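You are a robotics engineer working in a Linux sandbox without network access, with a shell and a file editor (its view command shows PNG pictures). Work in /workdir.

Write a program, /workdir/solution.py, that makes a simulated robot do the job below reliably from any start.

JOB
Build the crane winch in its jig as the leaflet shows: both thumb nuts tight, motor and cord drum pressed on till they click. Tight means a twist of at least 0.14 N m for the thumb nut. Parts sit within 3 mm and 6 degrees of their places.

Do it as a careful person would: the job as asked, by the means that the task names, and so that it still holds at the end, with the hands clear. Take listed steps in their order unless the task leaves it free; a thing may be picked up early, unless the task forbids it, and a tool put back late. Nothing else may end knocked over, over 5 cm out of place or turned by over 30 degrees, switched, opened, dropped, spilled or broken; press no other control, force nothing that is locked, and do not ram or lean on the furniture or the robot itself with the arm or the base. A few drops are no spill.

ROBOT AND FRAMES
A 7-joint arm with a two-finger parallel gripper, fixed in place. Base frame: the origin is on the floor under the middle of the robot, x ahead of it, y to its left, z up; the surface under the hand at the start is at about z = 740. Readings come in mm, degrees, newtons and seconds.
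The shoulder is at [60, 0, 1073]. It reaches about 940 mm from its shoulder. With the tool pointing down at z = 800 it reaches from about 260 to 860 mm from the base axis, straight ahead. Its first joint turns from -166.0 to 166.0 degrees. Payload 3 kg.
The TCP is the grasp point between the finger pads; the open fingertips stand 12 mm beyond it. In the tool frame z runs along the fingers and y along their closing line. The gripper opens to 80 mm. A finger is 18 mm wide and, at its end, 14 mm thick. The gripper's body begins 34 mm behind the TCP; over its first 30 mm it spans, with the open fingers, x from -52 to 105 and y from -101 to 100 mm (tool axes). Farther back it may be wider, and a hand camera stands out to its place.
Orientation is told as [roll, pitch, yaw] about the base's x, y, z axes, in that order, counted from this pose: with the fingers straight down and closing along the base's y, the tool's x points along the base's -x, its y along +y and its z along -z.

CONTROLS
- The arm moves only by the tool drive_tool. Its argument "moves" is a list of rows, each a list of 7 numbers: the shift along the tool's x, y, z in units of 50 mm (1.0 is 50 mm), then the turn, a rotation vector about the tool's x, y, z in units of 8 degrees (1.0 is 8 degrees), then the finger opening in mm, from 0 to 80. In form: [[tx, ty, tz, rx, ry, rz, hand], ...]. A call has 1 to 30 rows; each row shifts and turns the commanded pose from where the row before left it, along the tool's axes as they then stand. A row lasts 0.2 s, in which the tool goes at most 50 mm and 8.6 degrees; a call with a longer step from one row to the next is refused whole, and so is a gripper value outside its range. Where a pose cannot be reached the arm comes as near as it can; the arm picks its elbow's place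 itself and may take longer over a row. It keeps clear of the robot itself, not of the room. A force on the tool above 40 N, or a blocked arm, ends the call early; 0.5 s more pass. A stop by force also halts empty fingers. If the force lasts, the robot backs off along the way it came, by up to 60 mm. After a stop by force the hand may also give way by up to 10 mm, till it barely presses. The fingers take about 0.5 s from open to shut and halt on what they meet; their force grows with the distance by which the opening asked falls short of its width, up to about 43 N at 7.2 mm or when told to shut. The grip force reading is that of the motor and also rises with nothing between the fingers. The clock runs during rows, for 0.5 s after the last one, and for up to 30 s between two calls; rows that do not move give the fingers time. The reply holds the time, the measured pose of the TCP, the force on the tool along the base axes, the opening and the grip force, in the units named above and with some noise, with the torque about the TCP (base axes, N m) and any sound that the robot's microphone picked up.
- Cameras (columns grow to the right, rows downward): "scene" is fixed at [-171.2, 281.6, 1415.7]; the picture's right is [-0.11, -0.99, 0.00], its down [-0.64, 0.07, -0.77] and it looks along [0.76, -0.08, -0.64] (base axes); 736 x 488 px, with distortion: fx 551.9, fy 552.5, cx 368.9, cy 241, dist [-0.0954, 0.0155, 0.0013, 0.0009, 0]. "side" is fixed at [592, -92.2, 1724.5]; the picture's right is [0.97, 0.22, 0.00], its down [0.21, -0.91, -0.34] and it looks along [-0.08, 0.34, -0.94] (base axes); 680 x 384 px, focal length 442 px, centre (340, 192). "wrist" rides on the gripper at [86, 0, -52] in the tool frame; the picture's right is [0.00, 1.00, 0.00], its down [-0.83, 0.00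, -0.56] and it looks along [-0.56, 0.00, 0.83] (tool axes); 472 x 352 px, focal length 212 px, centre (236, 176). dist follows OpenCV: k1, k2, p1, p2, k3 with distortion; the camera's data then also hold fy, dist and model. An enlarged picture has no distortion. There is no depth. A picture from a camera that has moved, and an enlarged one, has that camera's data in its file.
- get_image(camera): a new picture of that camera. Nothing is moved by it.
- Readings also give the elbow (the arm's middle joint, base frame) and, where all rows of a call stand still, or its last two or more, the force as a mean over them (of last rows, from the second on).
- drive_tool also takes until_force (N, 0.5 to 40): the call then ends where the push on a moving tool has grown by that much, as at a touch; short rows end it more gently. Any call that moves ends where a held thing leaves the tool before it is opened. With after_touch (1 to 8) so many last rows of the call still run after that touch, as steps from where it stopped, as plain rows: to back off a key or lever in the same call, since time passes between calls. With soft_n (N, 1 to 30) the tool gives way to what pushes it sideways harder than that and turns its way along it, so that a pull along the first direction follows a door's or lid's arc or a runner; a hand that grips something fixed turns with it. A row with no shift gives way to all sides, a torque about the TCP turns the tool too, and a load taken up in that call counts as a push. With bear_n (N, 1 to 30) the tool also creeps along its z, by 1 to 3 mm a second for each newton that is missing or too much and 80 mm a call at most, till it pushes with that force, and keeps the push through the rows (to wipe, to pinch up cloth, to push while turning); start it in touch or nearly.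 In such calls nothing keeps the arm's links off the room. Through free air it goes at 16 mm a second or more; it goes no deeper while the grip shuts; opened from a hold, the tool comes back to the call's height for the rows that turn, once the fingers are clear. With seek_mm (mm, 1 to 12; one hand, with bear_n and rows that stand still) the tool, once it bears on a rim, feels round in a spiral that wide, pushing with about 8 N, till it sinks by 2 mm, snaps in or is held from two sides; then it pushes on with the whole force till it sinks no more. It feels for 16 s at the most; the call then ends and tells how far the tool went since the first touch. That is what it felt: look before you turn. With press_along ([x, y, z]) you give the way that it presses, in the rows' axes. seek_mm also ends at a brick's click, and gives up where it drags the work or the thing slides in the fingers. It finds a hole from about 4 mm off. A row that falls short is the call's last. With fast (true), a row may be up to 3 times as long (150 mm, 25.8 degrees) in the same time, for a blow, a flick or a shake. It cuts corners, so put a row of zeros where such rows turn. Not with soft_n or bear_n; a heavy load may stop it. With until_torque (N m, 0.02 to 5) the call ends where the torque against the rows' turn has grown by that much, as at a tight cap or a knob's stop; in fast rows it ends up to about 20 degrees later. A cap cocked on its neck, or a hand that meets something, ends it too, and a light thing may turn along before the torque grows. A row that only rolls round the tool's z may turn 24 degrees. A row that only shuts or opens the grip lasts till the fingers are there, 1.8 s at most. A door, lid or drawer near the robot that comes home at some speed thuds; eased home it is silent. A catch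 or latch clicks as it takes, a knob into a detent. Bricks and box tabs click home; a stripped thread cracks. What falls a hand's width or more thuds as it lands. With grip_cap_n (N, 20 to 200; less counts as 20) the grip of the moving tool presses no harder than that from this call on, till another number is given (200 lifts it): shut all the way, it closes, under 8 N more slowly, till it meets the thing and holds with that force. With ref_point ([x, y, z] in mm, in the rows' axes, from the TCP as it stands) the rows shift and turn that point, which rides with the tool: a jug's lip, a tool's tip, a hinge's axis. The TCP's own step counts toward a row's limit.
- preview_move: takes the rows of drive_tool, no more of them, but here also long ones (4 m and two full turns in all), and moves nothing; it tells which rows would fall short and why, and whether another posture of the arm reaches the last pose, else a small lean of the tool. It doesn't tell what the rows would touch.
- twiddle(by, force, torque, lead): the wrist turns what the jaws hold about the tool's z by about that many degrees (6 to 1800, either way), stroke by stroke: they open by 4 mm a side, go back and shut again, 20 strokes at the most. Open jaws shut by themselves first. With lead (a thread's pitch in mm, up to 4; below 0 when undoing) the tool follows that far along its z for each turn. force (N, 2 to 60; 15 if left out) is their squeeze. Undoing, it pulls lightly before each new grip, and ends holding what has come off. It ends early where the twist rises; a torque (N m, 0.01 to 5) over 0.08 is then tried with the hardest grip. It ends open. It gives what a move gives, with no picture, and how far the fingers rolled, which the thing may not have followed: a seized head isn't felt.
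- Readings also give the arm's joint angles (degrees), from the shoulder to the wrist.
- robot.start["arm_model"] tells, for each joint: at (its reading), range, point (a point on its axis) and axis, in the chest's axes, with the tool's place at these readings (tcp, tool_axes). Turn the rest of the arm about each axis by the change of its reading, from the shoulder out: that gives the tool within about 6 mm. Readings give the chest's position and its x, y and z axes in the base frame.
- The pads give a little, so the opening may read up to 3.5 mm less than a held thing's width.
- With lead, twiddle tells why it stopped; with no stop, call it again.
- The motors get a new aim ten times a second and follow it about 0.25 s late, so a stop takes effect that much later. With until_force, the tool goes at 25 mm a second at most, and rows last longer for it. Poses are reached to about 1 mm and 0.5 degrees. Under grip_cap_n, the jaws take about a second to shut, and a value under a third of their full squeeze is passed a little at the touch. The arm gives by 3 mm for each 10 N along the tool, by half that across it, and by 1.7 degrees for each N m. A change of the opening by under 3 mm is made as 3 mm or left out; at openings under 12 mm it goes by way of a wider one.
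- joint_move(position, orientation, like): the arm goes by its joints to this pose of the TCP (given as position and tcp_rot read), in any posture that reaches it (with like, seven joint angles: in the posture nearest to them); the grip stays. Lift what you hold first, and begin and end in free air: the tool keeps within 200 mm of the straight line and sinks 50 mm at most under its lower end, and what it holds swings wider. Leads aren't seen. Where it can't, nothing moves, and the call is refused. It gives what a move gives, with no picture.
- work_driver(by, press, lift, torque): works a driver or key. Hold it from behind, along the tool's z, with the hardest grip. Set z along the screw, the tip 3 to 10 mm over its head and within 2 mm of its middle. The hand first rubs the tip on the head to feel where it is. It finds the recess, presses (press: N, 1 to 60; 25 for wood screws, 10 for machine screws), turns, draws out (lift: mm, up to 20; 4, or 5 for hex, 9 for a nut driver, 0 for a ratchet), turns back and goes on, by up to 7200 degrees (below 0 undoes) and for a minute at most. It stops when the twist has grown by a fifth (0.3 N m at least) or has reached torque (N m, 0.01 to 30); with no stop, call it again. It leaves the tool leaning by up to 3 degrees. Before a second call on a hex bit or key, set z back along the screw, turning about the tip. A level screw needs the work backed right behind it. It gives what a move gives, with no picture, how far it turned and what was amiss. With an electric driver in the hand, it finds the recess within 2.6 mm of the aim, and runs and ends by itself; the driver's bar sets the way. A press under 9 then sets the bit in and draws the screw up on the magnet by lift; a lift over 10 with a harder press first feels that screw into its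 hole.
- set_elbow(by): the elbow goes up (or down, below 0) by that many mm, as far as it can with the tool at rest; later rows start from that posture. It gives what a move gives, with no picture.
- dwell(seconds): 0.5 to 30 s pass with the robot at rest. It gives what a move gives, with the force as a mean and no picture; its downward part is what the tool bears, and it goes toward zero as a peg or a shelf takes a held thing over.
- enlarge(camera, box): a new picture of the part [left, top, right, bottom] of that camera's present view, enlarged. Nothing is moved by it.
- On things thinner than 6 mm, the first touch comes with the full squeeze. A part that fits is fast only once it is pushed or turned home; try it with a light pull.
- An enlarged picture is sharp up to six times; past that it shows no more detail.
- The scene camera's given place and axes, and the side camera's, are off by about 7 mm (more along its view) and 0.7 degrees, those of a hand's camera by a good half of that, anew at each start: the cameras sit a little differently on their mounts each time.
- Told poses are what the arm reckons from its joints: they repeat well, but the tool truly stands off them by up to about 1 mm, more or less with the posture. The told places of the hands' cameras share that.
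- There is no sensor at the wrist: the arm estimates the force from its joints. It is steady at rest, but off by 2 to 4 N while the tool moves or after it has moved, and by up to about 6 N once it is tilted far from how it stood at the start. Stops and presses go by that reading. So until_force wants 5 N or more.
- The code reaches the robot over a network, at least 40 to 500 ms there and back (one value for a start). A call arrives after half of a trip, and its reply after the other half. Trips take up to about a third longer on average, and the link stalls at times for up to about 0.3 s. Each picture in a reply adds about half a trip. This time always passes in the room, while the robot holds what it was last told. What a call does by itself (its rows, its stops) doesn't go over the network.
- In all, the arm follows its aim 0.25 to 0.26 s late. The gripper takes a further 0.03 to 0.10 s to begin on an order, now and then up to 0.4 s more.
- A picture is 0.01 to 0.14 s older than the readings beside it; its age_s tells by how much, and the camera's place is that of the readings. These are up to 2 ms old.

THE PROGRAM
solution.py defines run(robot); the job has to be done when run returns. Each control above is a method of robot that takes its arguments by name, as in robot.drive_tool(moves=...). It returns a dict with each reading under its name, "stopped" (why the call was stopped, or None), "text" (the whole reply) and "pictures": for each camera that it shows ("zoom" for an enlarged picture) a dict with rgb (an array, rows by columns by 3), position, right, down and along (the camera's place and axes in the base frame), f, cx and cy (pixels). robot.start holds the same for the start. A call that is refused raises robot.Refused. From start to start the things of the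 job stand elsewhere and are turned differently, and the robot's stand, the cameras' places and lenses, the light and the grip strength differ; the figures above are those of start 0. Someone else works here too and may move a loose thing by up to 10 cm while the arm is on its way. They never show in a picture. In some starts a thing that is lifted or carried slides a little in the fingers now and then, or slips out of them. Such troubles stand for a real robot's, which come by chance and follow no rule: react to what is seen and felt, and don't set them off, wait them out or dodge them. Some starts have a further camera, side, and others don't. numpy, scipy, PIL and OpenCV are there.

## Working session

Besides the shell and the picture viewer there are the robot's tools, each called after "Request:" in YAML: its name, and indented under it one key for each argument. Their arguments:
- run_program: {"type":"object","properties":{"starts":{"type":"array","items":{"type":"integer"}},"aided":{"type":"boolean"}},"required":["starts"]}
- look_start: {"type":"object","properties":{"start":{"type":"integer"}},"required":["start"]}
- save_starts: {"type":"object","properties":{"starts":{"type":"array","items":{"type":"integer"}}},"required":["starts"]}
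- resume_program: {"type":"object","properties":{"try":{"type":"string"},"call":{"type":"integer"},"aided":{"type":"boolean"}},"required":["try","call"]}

Start 0 reads:
t: 0.0
position: [440.1, 96.6, 1015.8]
tcp_rot: [0.0, 0.1, 0.0]
force: [0.0, 0.0, 0.0]
torque: [0.0, 0.0, 0.0]
width: 80.0
gripper_force: 0.0
joint angles: [12.7, -23.1, 1.5, 151.4, 0.8, 51.8, 13.6]
elbow: [13.0, -8.0, 1396.0]
chest position: [0.0, 0.0, 1072.9]
chest axes: [[1.0, 0.0, 0.0], [0.0, 1.0, 0.0], [0.0, 0.0, 1.0]]
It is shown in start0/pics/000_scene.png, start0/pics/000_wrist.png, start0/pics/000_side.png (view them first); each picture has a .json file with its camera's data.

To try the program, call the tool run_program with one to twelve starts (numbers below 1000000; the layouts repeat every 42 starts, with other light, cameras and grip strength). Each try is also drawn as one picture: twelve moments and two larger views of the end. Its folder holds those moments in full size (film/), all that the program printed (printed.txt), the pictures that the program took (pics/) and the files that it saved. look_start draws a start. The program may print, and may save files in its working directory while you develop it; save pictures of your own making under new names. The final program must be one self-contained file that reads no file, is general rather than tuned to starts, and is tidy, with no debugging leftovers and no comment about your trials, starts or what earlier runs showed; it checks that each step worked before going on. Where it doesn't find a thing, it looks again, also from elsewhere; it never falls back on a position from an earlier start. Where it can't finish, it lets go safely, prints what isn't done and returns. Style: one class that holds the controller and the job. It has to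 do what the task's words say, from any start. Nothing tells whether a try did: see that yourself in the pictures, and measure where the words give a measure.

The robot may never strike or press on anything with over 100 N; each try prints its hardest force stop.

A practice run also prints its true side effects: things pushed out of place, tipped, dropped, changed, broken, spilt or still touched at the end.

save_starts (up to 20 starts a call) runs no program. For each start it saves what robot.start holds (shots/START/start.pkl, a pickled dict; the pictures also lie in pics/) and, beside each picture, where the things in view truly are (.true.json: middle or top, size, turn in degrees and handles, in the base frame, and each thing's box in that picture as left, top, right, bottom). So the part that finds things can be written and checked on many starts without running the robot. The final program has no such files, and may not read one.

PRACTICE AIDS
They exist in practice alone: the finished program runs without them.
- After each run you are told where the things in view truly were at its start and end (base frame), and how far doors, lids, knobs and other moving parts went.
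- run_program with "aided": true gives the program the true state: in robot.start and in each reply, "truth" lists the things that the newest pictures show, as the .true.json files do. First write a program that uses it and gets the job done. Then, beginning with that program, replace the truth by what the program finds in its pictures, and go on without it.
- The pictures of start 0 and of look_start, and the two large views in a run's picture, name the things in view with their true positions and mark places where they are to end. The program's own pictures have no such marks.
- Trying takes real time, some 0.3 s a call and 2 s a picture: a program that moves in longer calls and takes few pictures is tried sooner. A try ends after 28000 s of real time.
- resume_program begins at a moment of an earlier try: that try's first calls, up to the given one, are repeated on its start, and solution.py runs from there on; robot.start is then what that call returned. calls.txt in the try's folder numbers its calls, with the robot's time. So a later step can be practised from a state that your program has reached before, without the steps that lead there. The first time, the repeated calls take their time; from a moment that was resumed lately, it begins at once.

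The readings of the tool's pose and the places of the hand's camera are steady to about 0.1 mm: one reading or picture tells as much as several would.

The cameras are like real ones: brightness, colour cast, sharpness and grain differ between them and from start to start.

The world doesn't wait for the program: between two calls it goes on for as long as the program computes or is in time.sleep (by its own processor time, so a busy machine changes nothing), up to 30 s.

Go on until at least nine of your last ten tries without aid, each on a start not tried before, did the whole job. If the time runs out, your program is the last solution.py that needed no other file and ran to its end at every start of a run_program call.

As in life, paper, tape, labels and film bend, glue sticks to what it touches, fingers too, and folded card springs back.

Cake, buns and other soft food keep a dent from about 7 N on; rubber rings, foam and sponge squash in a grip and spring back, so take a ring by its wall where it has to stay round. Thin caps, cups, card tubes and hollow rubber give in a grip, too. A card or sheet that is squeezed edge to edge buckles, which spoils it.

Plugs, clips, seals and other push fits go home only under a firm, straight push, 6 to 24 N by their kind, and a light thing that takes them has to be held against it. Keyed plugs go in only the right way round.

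```bash
cd /workdir; ls -laR . | head -50; cat start0/pics/*.json; nproc; free -g; python3 -c "import cv2, scipy, numpy, sys; print(cv2.__version__, scipy.__version__, numpy.__version__, sys.version)"; pip list 2>/dev/null
```

```text
.:
total 16
drwxr-xr-x  4 agent agent 4096 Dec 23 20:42 .
drwxr-xr-x 22 root  root  4096 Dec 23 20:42 ..
drwxr-xr-x  2 agent agent 4096 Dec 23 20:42 pics
drwxr-xr-x  3 agent agent 4096 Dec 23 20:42 start0

./pics:
total 8
drwxr-xr-x 2 agent agent 4096 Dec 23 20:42 .
drwxr-xr-x 4 agent agent 4096 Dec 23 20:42 ..

./start0:
total 12
drwxr-xr-x 3 agent agent 4096 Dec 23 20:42 .
drwxr-xr-x 4 agent agent 4096 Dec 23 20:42 ..
drwxr-xr-x 2 agent agent 4096 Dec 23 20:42 pics

./start0/pics:
total 1056
drwxr-xr-x 2 agent agent   4096 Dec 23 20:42 .
drwxr-xr-x 3 agent agent   4096 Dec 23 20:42 ..
-rw-r--r-- 1 agent agent    274 Jan  1  1970 000_scene.json
-rw-r--r-- 1 agent agent 413897 Jan  1  1970 000_scene.png
-rw-r--r-- 1 agent agent    195 Jan  1  1970 000_side.json
-rw-r--r-- 1 agent agent 402995 Jan  1  1970 000_side.png
-rw-r--r-- 1 agent agent    191 Jan  1  1970 000_wrist.json
-rw-r--r-- 1 agent agent 237511 Jan  1  1970 000_wrist.png
{"position": [-171.2, 281.6, 1415.7], "right": [-0.1063, -0.9943, 0.0], "down": [-0.6359, 0.068, -0.7688], "along": [0.7644, -0.0818, -0.6395], "f": 551.9, "cx": 368.9, "cy": 241.0, "fy": 552.5, "dist": [-0.0954, 0.0155, 0.0013, 0.0009, 0], "model": "radial", "age_s": 0.11}{"position": [592.0, -92.2, 1724.5], "right": [0.9744, 0.2246, 0.0], "down": [0.2109, -0.9147, -0.3447], "along": [-0.0774, 0.3359, -0.9387], "f": 442.5, "cx": 340.0, "cy": 192.0, "age_s": 0.104}{"position": [353.6, 96.6, 1066.9], "right": [-0.0003, 1.0, 0.0006], "down": [0.8278, -0.0001, 0.561], "along": [0.561, 0.0007, -0.8278], "f": 211.7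, "cx": 236.0, "cy": 176.0, "age_s": 0.101}2
               total        used        free      shared  buff/cache   available
Mem:               3           0           3           0           0           3
Swap:              0           0           0
4.12.0 1.16.1 2.3.5 3.13.15 (main, Aug  5 2026, 12:25:43) [GCC 15.3.0]
```

View /workdir/start0/pics/000_scene.png

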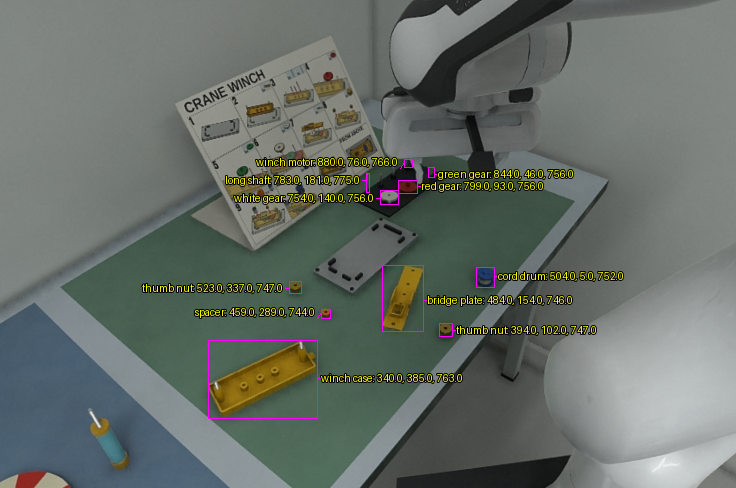

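View /workdir/start0/pics/000_wrist.png

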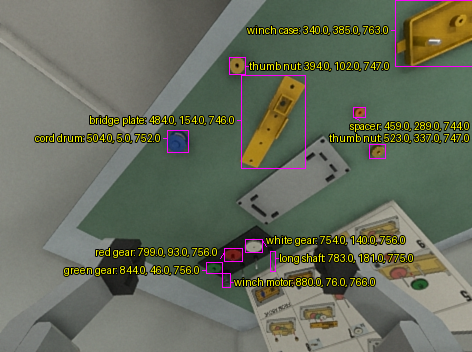

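View /workdir/start0/pics/000_side.png

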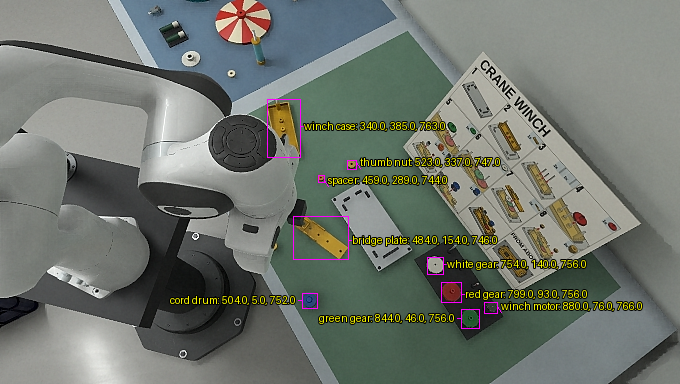

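Request:
save_starts:
  starts: [0,1,2,3,4,5,6,7,8,9,10,11,12,13,14,15,16,17,18,19]

```text
shots/0: start.pkl, pics/000_scene.true.json, pics/000_wrist.true.json, pics/000_side.true.json
shots/1: start.pkl, pics/000_scene.true.json, pics/000_wrist.true.json, pics/000_side.true.json
shots/2: start.pkl, pics/000_scene.true.json, pics/000_wrist.true.json, pics/000_side.true.json
shots/3: start.pkl, pics/000_scene.true.json, pics/000_wrist.true.json, pics/000_side.true.json
shots/4: start.pkl, pics/000_scene.true.json, pics/000_wrist.true.json, pics/000_side.true.json
shots/5: start.pkl, pics/000_scene.true.json, pics/000_wrist.true.json, pics/000_side.true.json
shots/6: start.pkl, pics/000_scene.true.json, pics/000_wrist.true.json, pics/000_side.true.json
shots/7: start.pkl, pics/000_scene.true.json, pics/000_wrist.true.json, pics/000_side.true.json
shots/8: start.pkl, pics/000_scene.true.json, pics/000_wrist.true.json, pics/000_side.true.json
shots/9: start.pkl, pics/000_scene.true.json, pics/000_wrist.true.json, pics/000_side.true.json
shots/10: start.pkl, pics/000_scene.true.json, pics/000_wrist.true.json, pics/000_side.true.json
shots/11: start.pkl, pics/000_scene.true.json, pics/000_wrist.true.json, pics/000_side.true.json
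shots/12: start.pkl, pics/000_scene.true.json, pics/000_wrist.true.json, pics/000_side.true.json
shots/13: start.pkl, pics/000_scene.true.json, pics/000_wrist.true.json, pics/000_side.true.json
shots/14: start.pkl, pics/000_scene.true.json, pics/000_wrist.true.json, pics/000_side.true.json
shots/15: start.pkl, pics/000_scene.true.json, pics/000_wrist.true.json, pics/000_side.true.json
shots/16: start.pkl, pics/000_scene.true.json, pics/000_wrist.true.json, pics/000_side.true.json
shots/17: start.pkl, pics/000_scene.true.json, pics/000_wrist.true.json, pics/000_side.true.json
shots/18: start.pkl, pics/000_scene.true.json, pics/000_wrist.true.json, pics/000_side.true.json
shots/19: start.pkl, pics/000_scene.true.json, pics/000_wrist.true.json, pics/000_side.true.json
```

```bash
cd /workdir; cat > solution.py <<'EOF'
import numpy as np, pickle
from PIL import Image
def run(robot):
    print({k:(v if k!='pictures' else list(v)) for k,v in robot.start.items()})
    r=robot.enlarge(camera='scene', box=[170,30,400,260])
    print(r['text'])
    for b in ([175,60,290,175],[260,35,375,150],[195,140,310,255],[280,100,395,215]):
        r=robot.enlarge(camera='scene', box=b)
    for b in ([400,45,645,290],[400,45,520,165],[470,90,590,210],[530,140,650,260],[450,170,570,290],[400,110,520,230]):
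        r=robot.enlarge(camera='side', box=b)
    print({k:(v if k!='pictures' else {c:{a:(b if a!='rgb' else b.shape) for a,b in p.items()} for c,p in v.items()}) for k,v in r.items()})
EOF
```

```text
(no output)
```

Request:
run_program:
  starts: [0]
  aided: true

```text
start 0: the program ran to its end; ended at 5 s after 11 calls; force stops 0; side effects: none; picture: runs/002_start0/film.png
truly, at the start (base frame, mm): winch case middle [340.0, 385.0, 763.0], turned 116.0 degrees; long shaft middle [783.0, 181.0, 775.0], turned 134.0 degrees; red gear middle [799.0, 93.0, 756.0], turned 134.0 degrees; green gear middle [844.0, 46.0, 756.0], turned 134.0 degrees; white gear middle [754.0, 140.0, 756.0], turned 134.0 degrees; bridge plate middle [484.0, 154.0, 746.0], turned -24.0 degrees; spacer middle [459.0, 289.0, 744.0], turned -106.0 degrees; thumb nut middle [523.0, 337.0, 747.0], turned -116.0 degrees; thumb nut middle [394.0, 102.0, 747.0], turned -180.0 degrees; winch motor middle [880.0, 76.0, 766.0], turned -46.0 degrees; cord drum middle [504.0, 5.0, 752.0], turned 17.0 degrees
truly, at the end (base frame, mm): winch case middle [340.0, 385.0, 763.0], turned 116.0 degrees; long shaft middle [783.0, 181.0, 775.0], turned 134.0 degrees; red gear middle [799.0, 93.0, 756.0], turned 134.0 degrees; green gear middle [844.0, 46.0, 756.0], turned 134.0 degrees; white gear middle [754.0, 140.0, 756.0], turned 134.0 degrees; bridge plate middle [484.0, 154.0, 746.0], turned -24.0 degrees; spacer middle [459.0, 289.0, 744.0], turned -106.0 degrees; thumb nut middle [523.0, 337.0, 747.0], turned -116.0 degrees; thumb nut middle [394.0, 102.0, 747.0], turned -180.0 degrees; winch motor middle [880.0, 76.0, 766.0], turned -46.0 degrees; cord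 drum middle [504.0, 5.0, 752.0], turned 17.0 degrees
0, 0.0, 0.0], [60.0, 0.0, 0.0], [-61.0, -27.3, 290.6], [12.5, -8.4, 323.0], [354.9, 75.9, 149.9], [354.9, 75.9, 149.9], [440.3, 96.6, 42.8]], 'axis': [[0.0, 0.0, 1.0], [-0.2201, 0.9755, 0.0], [-0.3828, -0.0864, 0.9198], [-0.2441, 0.9697, -0.0105], [0.7629, 0.1853, -0.6194], [-0.2358, 0.9718, 0.0003], [-0.0009, 0.0001, -1.0]], 'slides': [False, False, False, False, False, False, False], 'tcp': [440.2, 96.6, -57.2], 'tool_axes': [[-1.0, -0.0005, 0.0009], [-0.0006, 1.0, 0.0001], [-0.0009, 0.0001, -1.0]]}}
2.06 times; it has an f, cx and cy of its own
{'stopped': None, 'text': '3.20 times; it has an f, cx and cy of its own', '3.20 times; it has an f, cx and cy of its own': '', 'truth': [{'name': 'winch case', 'centre': [340.0, 385.0, 763.0], 'size': [162.0, 56.0, 46.0], 'yaw': 116.0, 'tilt': 0, 'foot_top_z': [740.0, 786.0]}, {'name': 'long shaft', 'centre': [783.0, 181.0, 775.0], 'size': [4.0, 4.0, 58.0], 'yaw': 134.0, 'tilt': 0, 'foot_top_z': [746.0, 804.0]}, {'name': 'red gear', 'centre': [799.0, 93.0, 756.0], 'size': [39.0, 39.0, 20.0], 'yaw': 134.0, 'tilt': 0, 'foot_top_z': [746.0, 766.0]}, {'name': 'green gear', 'centre': [844.0, 46.0, 756.0], 'size': [35.0, 35.0, 20.0], 'yaw': 134.0, 'tilt': 0, 'foot_top_z': [746.0, 766.0]}, {'name': 'white gear', 'centre': [754.0, 140.0, 756.0], 'size': [35.0, 35.0, 20.0], 'yaw': 134.0, 'tilt': 0, 'foot_top_z': [746.0, 766.0]}, {'name': 'bridge plate', 'centre': [484.0, 154.0, 746.0], 'size': [152.0, 34.0, 13.0], 'yaw': -24.0, 'tilt': 0, 'foot_top_z': [740.0, 753.0]}, {'name': 'spacer', 'centre': [459.0, 289.0, 744.0], 'size': [14.0, 14.0, 8.0], 'yaw': -106.0, 'tilt': 0, 'foot_top_z': [740.0, 748.0]}, {'name': 'thumb nut', 'centre': [523.0, 337.0, 747.0], 'size': [20.0, 20.0, 14.0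], 'yaw': -116.0, 'tilt': 0, 'foot_top_z': [740.0, 754.0]}, {'name': 'thumb nut', 'centre': [394.0, 102.0, 747.0], 'size': [20.0, 20.0, 14.0], 'yaw': -180.0, 'tilt': 0, 'foot_top_z': [740.0, 754.0]}, {'name': 'winch motor', 'centre': [880.0, 76.0, 766.0], 'size': [20.0, 15.0, 37.0], 'yaw': -46.0, 'tilt': 0, 'foot_top_z': [748.0, 785.0]}, {'name': 'cord drum', 'centre': [504.0, 5.0, 752.0], 'size': [30.0, 30.0, 24.0], 'yaw': 17.0, 'tilt': 0, 'foot_top_z': [740.0, 764.0]}], 'pictures': {'zoom': {'position': array([ 592. ,  -92.2, 1724.5]), 'right': array([0.9744, 0.2246, 0.    ]), 'down': array([ 0.2109, -0.9147, -0.3447]), 'along': array([-0.0774,  0.3359, -0.9387]), 'f': 1416.0, 'cx': -44.0, 'cy': 262.4, 'age_s': 0.115, 'rgb': (384, 680, 3)}}}
```

```bash
cd /workdir; ls -R runs | head -60; cat runs/002_start0/printed.txt | head -c 3000; cat runs/002_start0/calls.txt; cat shots/0/pics/000_scene.true.json
```

```text
runs:
002_start0

runs/002_start0:
calls.txt
film
film.png
pics
printed.txt
solution.py

runs/002_start0/film:
00_0s.png
01_0s.png
02_0s.png
03_5s.png
04_5s.png
05_5s.png
06_5s.png
07_5s.png
08_5s.png
09_5s.png
10_5s.png
11_5s.png

runs/002_start0/pics:
000_scene.json
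000_scene.png
000_side.json
000_side.png
000_wrist.json
000_wrist.png
001_zoom.json
001_zoom.png
002_zoom.json
002_zoom.png
003_zoom.json
003_zoom.png
004_zoom.json
004_zoom.png
005_zoom.json
005_zoom.png
006_zoom.json
006_zoom.png
007_zoom.json
007_zoom.png
008_zoom.json
008_zoom.png
009_zoom.json
009_zoom.png
010_zoom.json
010_zoom.png
011_zoom.json
011_zoom.png
{'stopped': None, 'text': 't: 0.0\nposition: [440.1, 96.6, 1015.8]\ntcp_rot: [0.0, 0.1, 0.0]\nforce: [0.0, 0.0, 0.0]\ntorque: [0.0, 0.0, 0.0]\nwidth: 80.0\ngripper_force: 0.0\njoint angles: [12.7, -23.1, 1.5, 151.4, 0.8, 51.8, 13.6]\nelbow: [13.0, -8.0, 1396.0]\nchest position: [0.0, 0.0, 1072.9]\nchest axes: [[1.0, 0.0, 0.0], [0.0, 1.0, 0.0], [0.0, 0.0, 1.0]]', 't': 0.0, 'position': [440.1, 96.6, 1015.8], 'tcp_rot': [0.0, 0.1, 0.0], 'force': [0.0, 0.0, 0.0], 'torque': [0.0, 0.0, 0.0], 'width': 80.0, 'gripper_force': 0.0, 'joint angles': [12.7, -23.1, 1.5, 151.4, 0.8, 51.8, 13.6], 'elbow': [13.0, -8.0, 1396.0], 'chest position': [0.0, 0.0, 1072.9], 'chest axes': [[1.0, 0.0, 0.0], [0.0, 1.0, 0.0], [0.0, 0.0, 1.0]], 'truth': [{'name': 'winch case', 'centre': [340.0, 385.0, 763.0], 'size': [162.0, 56.0, 46.0], 'yaw': 116.0, 'tilt': 0, 'foot_top_z': [740.0, 786.0]}, {'name': 'long shaft', 'centre': [783.0, 181.0, 775.0], 'size': [4.0, 4.0, 58.0], 'yaw': 134.0, 'tilt': 0, 'foot_top_z': [746.0, 804.0]}, {'name': 'red gear', 'centre': [799.0, 93.0, 756.0], 'size': [39.0, 39.0, 20.0], 'yaw': 134.0, 'tilt': 0, 'foot_top_z': [746.0, 766.0]}, {'name': 'green gear', 'centre': [844.0, 46.0, 756.0], 'size': [35.0, 35.0, 20.0], 'yaw': 134.0, 'tilt': 0, 'foot_top_z': [746.0, 766.0]}, {'name': 'white gear', 'centre': [754.0, 140.0, 756.0], 'size': [35.0, 35.0, 20.0], 'yaw': 134.0, 'tilt': 0, 'foot_top_z': [746.0, 766.0]}, {'name':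 'bridge plate', 'centre': [484.0, 154.0, 746.0], 'size': [152.0, 34.0, 13.0], 'yaw': -24.0, 'tilt': 0, 'foot_top_z': [740.0, 753.0]}, {'name': 'spacer', 'centre': [459.0, 289.0, 744.0], 'size': [14.0, 14.0, 8.0], 'yaw': -106.0, 'tilt': 0, 'foot_top_z': [740.0, 748.0]}, {'name': 'thumb nut', 'centre': [523.0, 337.0, 747.0], 'size': [20.0, 20.0, 14.0], 'yaw': -116.0, 'tilt': 0, 'foot_top_z': [740.0, 754.0]}, {'name': 'thumb nut', 'centre': [394.0, 102.0, 747.0], 'size': [20.0, 20.0, 14.0], 'yaw': -180.0, 'tilt': 0, 'foot_top_z': [740.0, 754.0]}, {'name': 'winch motor', 'centre': [880.0, 76.0, 766.0], 'size': [20.0, 15.0, 37.0], 'yaw': -46.0, 'tilt': 0, 'foot_top_z': [748.0, 785.0]}, {'name': 'cord drum', 'centre': [504.0, 5.0, 752.0], 'size': [30.0, 30.0, 24.0], 'yaw': 17.0, 'tilt': 0, 'foot_top_z': [740.0, 764.0]}], 'pictures': ['scene', 'wrist', 'side'], 'arm_model': {'at': [12.71, -23.11, 1.54, 151.38, 0.79, 51.78, 13.6], 'range': [[-164.0, 164.0], [-99.0, 99.0], [-164.0, 164.0], [6.0, 174.0], [-164.0, 164.0], [-33.0, 179.0], [-209.0, 119.0]], 'point': [[60.0, 0.0, 0.0], [60.0, 0.0, 0.0], [-61.0, -27.3, 290.6], [12.5, -8.4, 323.0], [354.9, 75.9, 149.9], [354.9, 75.9, 149.9], [440.3, 96.6, 42.8]], 'axis': [[0.0, 0.0, 1.0], [-0.2201, 0.9755, 0.0], [-0.3828, -0.0864, 0.9198], [-0.2441, 0.9697, -0.0105], [0.7629, 0.1853, -0.6194], [-0.2358, 0.9718, 0.0003], [-0.0009, 0.0001, -1.0]], 'slides': [False, False, False, False, False, False, False], 'tcp': [440.2, 96.6, -57.2], 'tool_axes': [[-1.0, -0.0005, 0.0009], [-0.0006, 1.0, 0.0001], [-0.001 0.2 s enlarge
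2 0.7 s enlarge
3 1.1 s enlarge
4 1.6 s enlarge
5 2.1 s enlarge
6 2.6 s enlarge
7 3.1 s enlarge
8 3.6 s enlarge
9 4.1 s enlarge
10 4.6 s enlarge
11 5.1 s enlarge
{"time_s": 0.0, "things": [{"name": "winch case", "centre": [340.0, 385.0, 763.0], "size": [162.0, 56.0, 46.0], "yaw": 116.0, "tilt": 0, "foot_top_z": [740.0, 786.0], "box": [208, 340, 317, 418]}, {"name": "long shaft", "centre": [783.0, 181.0, 775.0], "size": [4.0, 4.0, 58.0], "yaw": 134.0, "tilt": 0, "foot_top_z": [746.0, 804.0], "box": [366, 173, 369, 192]}, {"name": "red gear", "centre": [799.0, 93.0, 756.0], "size": [39.0, 39.0, 20.0], "yaw": 134.0, "tilt": 0, "foot_top_z": [746.0, 766.0], "box": [398, 180, 417, 193]}, {"name": "green gear", "centre": [844.0, 46.0, 756.0], "size": [35.0, 35.0, 20.0], "yaw": 134.0, "tilt": 0, "foot_top_z": [746.0, 766.0], "box": [428, 167, 434, 177]}, {"name": "white gear", "centre": [754.0, 140.0, 756.0], "size": [35.0, 35.0, 20.0], "yaw": 134.0, "tilt": 0, "foot_top_z": [746.0, 766.0], "box": [380, 190, 398, 204]}, {"name": "bridge plate", "centre": [484.0, 154.0, 746.0], "size": [152.0, 34.0, 13.0], "yaw": -24.0, "tilt": 0, "foot_top_z": [740.0, 753.0], "box": [382, 265, 423, 331]}, {"name": "spacer", "centre": [459.0, 289.0, 744.0], "size": [14.0, 14.0, 8.0], "yaw": -106.0, "tilt": 0, "foot_top_z": [740.0, 748.0], "box": [321, 309, 330, 318]}, {"name": "thumb nut", "centre": [523.0, 337.0, 747.0], "size": [20.0, 20.0, 14.0], "yaw": -116.0, "tilt": 0, "foot_top_z": [740.0, 754.0], "box": [289, 281, 301, 293]}, {"name": "thumb nut", "centre": [394.0, 102.0, 747.0], "size": [20.0, 20.0, 14.0], "yaw": -180.0, "tilt": 0, "foot_top_z": [740.0, 754.0], "box": [439, 323, 452, 336]}, {"name": "winch motor", "centre": [880.0, 76.0, 766.0], "size": [20.0, 15.0, 37.0], "yaw": -46.0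, "tilt": 0, "foot_top_z": [748.0, 785.0], "box": [404, 159, 412, 167]}, {"name": "cord drum", "centre": [504.0, 5.0, 752.0], "size": [30.0, 30.0, 24.0], "yaw": 17.0, "tilt": 0, "foot_top_z": [740.0, 764.0], "box": [476, 267, 494, 287]}]}
```

View /workdir/runs/002_start0/film.png

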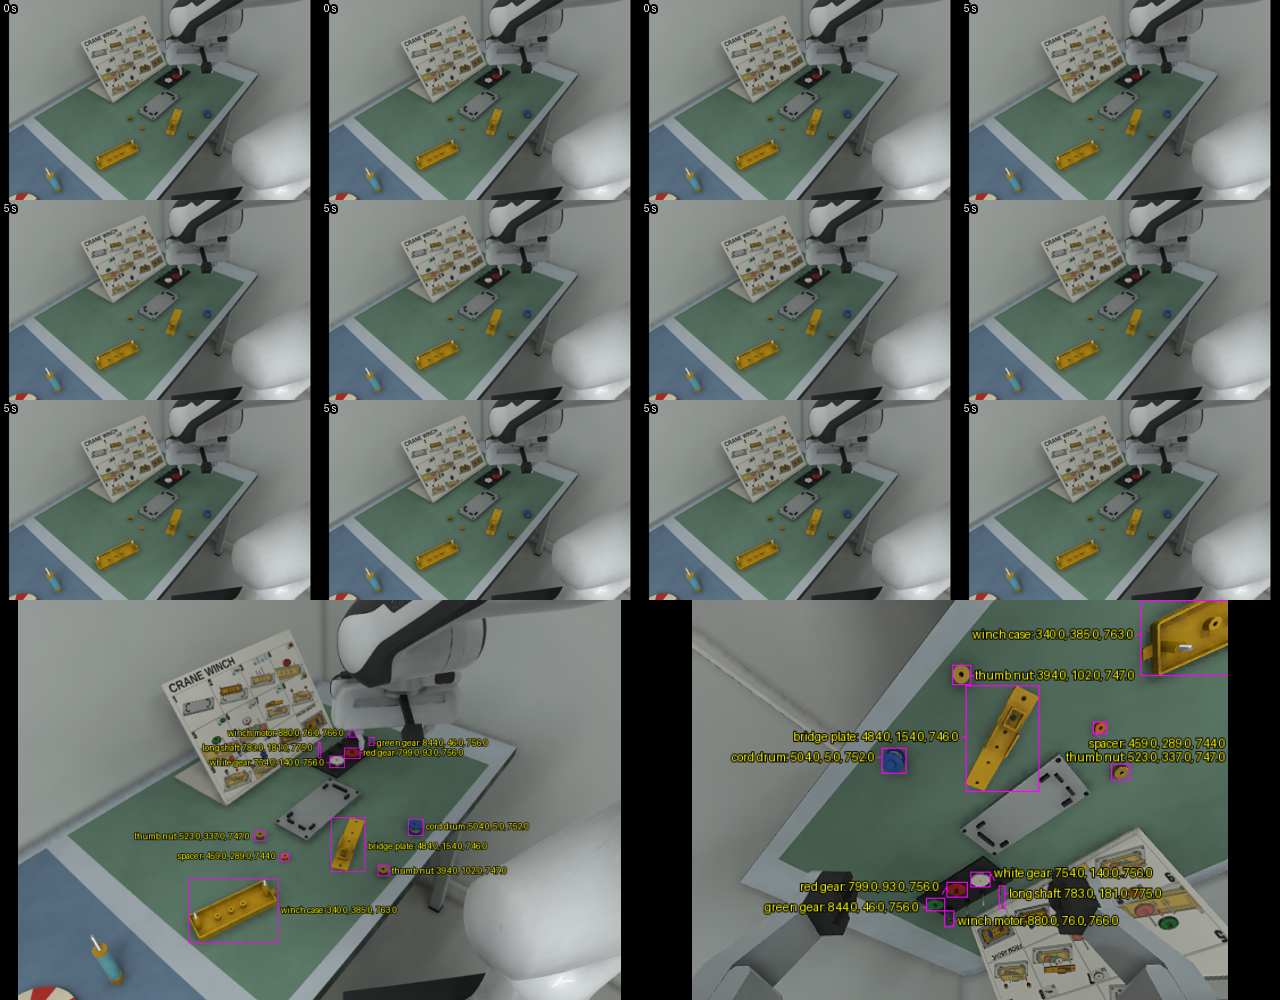

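View /workdir/runs/002_start0/pics/001_zoom.png

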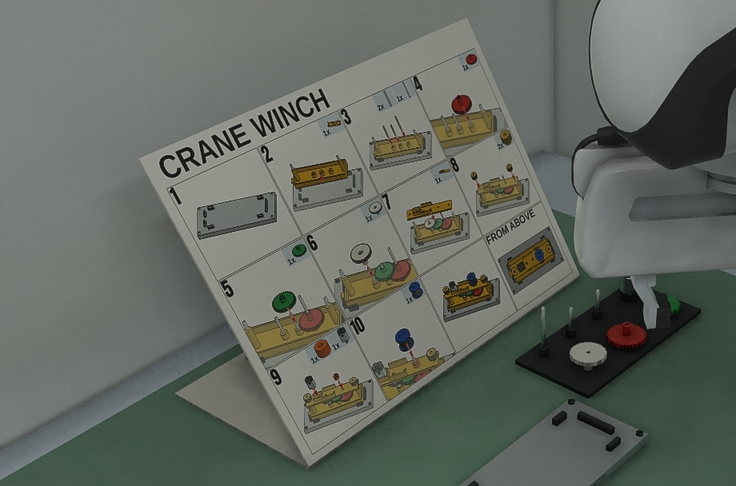

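View /workdir/runs/002_start0/pics/002_zoom.png

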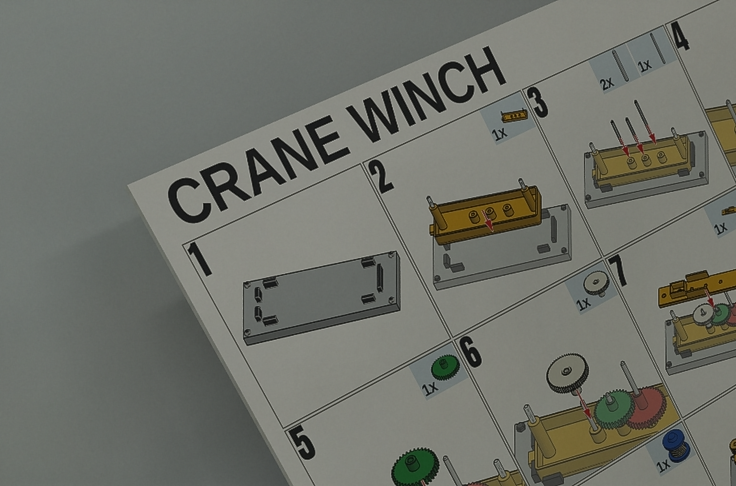

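View /workdir/runs/002_start0/pics/006_zoom.png

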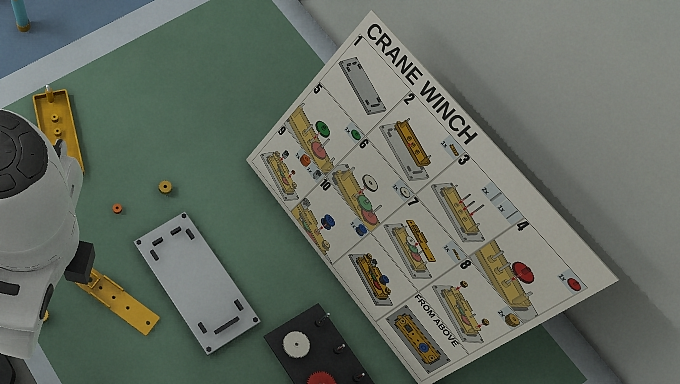

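```bash
cd /workdir; mkdir -p dev; cat > dev/mont.py <<'EOF'
import sys, cv2, numpy as np
def mont(files, out, cols=3, scale=1.0, labels=None):
    ims=[cv2.imread(f) if isinstance(f,str) else f for f in files]
    ims=[cv2.resize(i,None,fx=scale,fy=scale,interpolation=cv2.INTER_AREA if scale<1 else cv2.INTER_CUBIC) for i in ims]
    h=max(i.shape[0] for i in ims); w=max(i.shape[1] for i in ims)
    rows=(len(ims)+cols-1)//cols
    M=np.zeros((rows*h,cols*w,3),np.uint8)
    for k,i in enumerate(ims):
        r,c=divmod(k,cols); M[r*h:r*h+i.shape[0],c*w:c*w+i.shape[1]]=i
        l=labels[k] if labels else (files[k] if isinstance(files[k],str) else str(k))
        cv2.putText(M,l[-32:],(c*w+4,r*h+14),cv2.FONT_HERSHEY_SIMPLEX,0.45,(0,255,255),1)
    cv2.imwrite(out,M)
if __name__=='__main__':
    mont(sys.argv[4:],sys.argv[1],int(sys.argv[2]),float(sys.argv[3]))
EOF
ls shots/1/pics
python3 dev/mont.py dev/m1.png 3 0.8 shots/{1,2,3,4,5,6,7,8,9}/pics/000_scene.png
python3 dev/mont.py dev/m2.png 3 0.8 shots/{10,11,12,13,14,15,16,17,18}/pics/000_scene.png
```

```text
000_scene.json
000_scene.png
000_scene.true.json
000_side.json
000_side.png
000_side.true.json
000_wrist.json
000_wrist.png
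000_wrist.true.json
```

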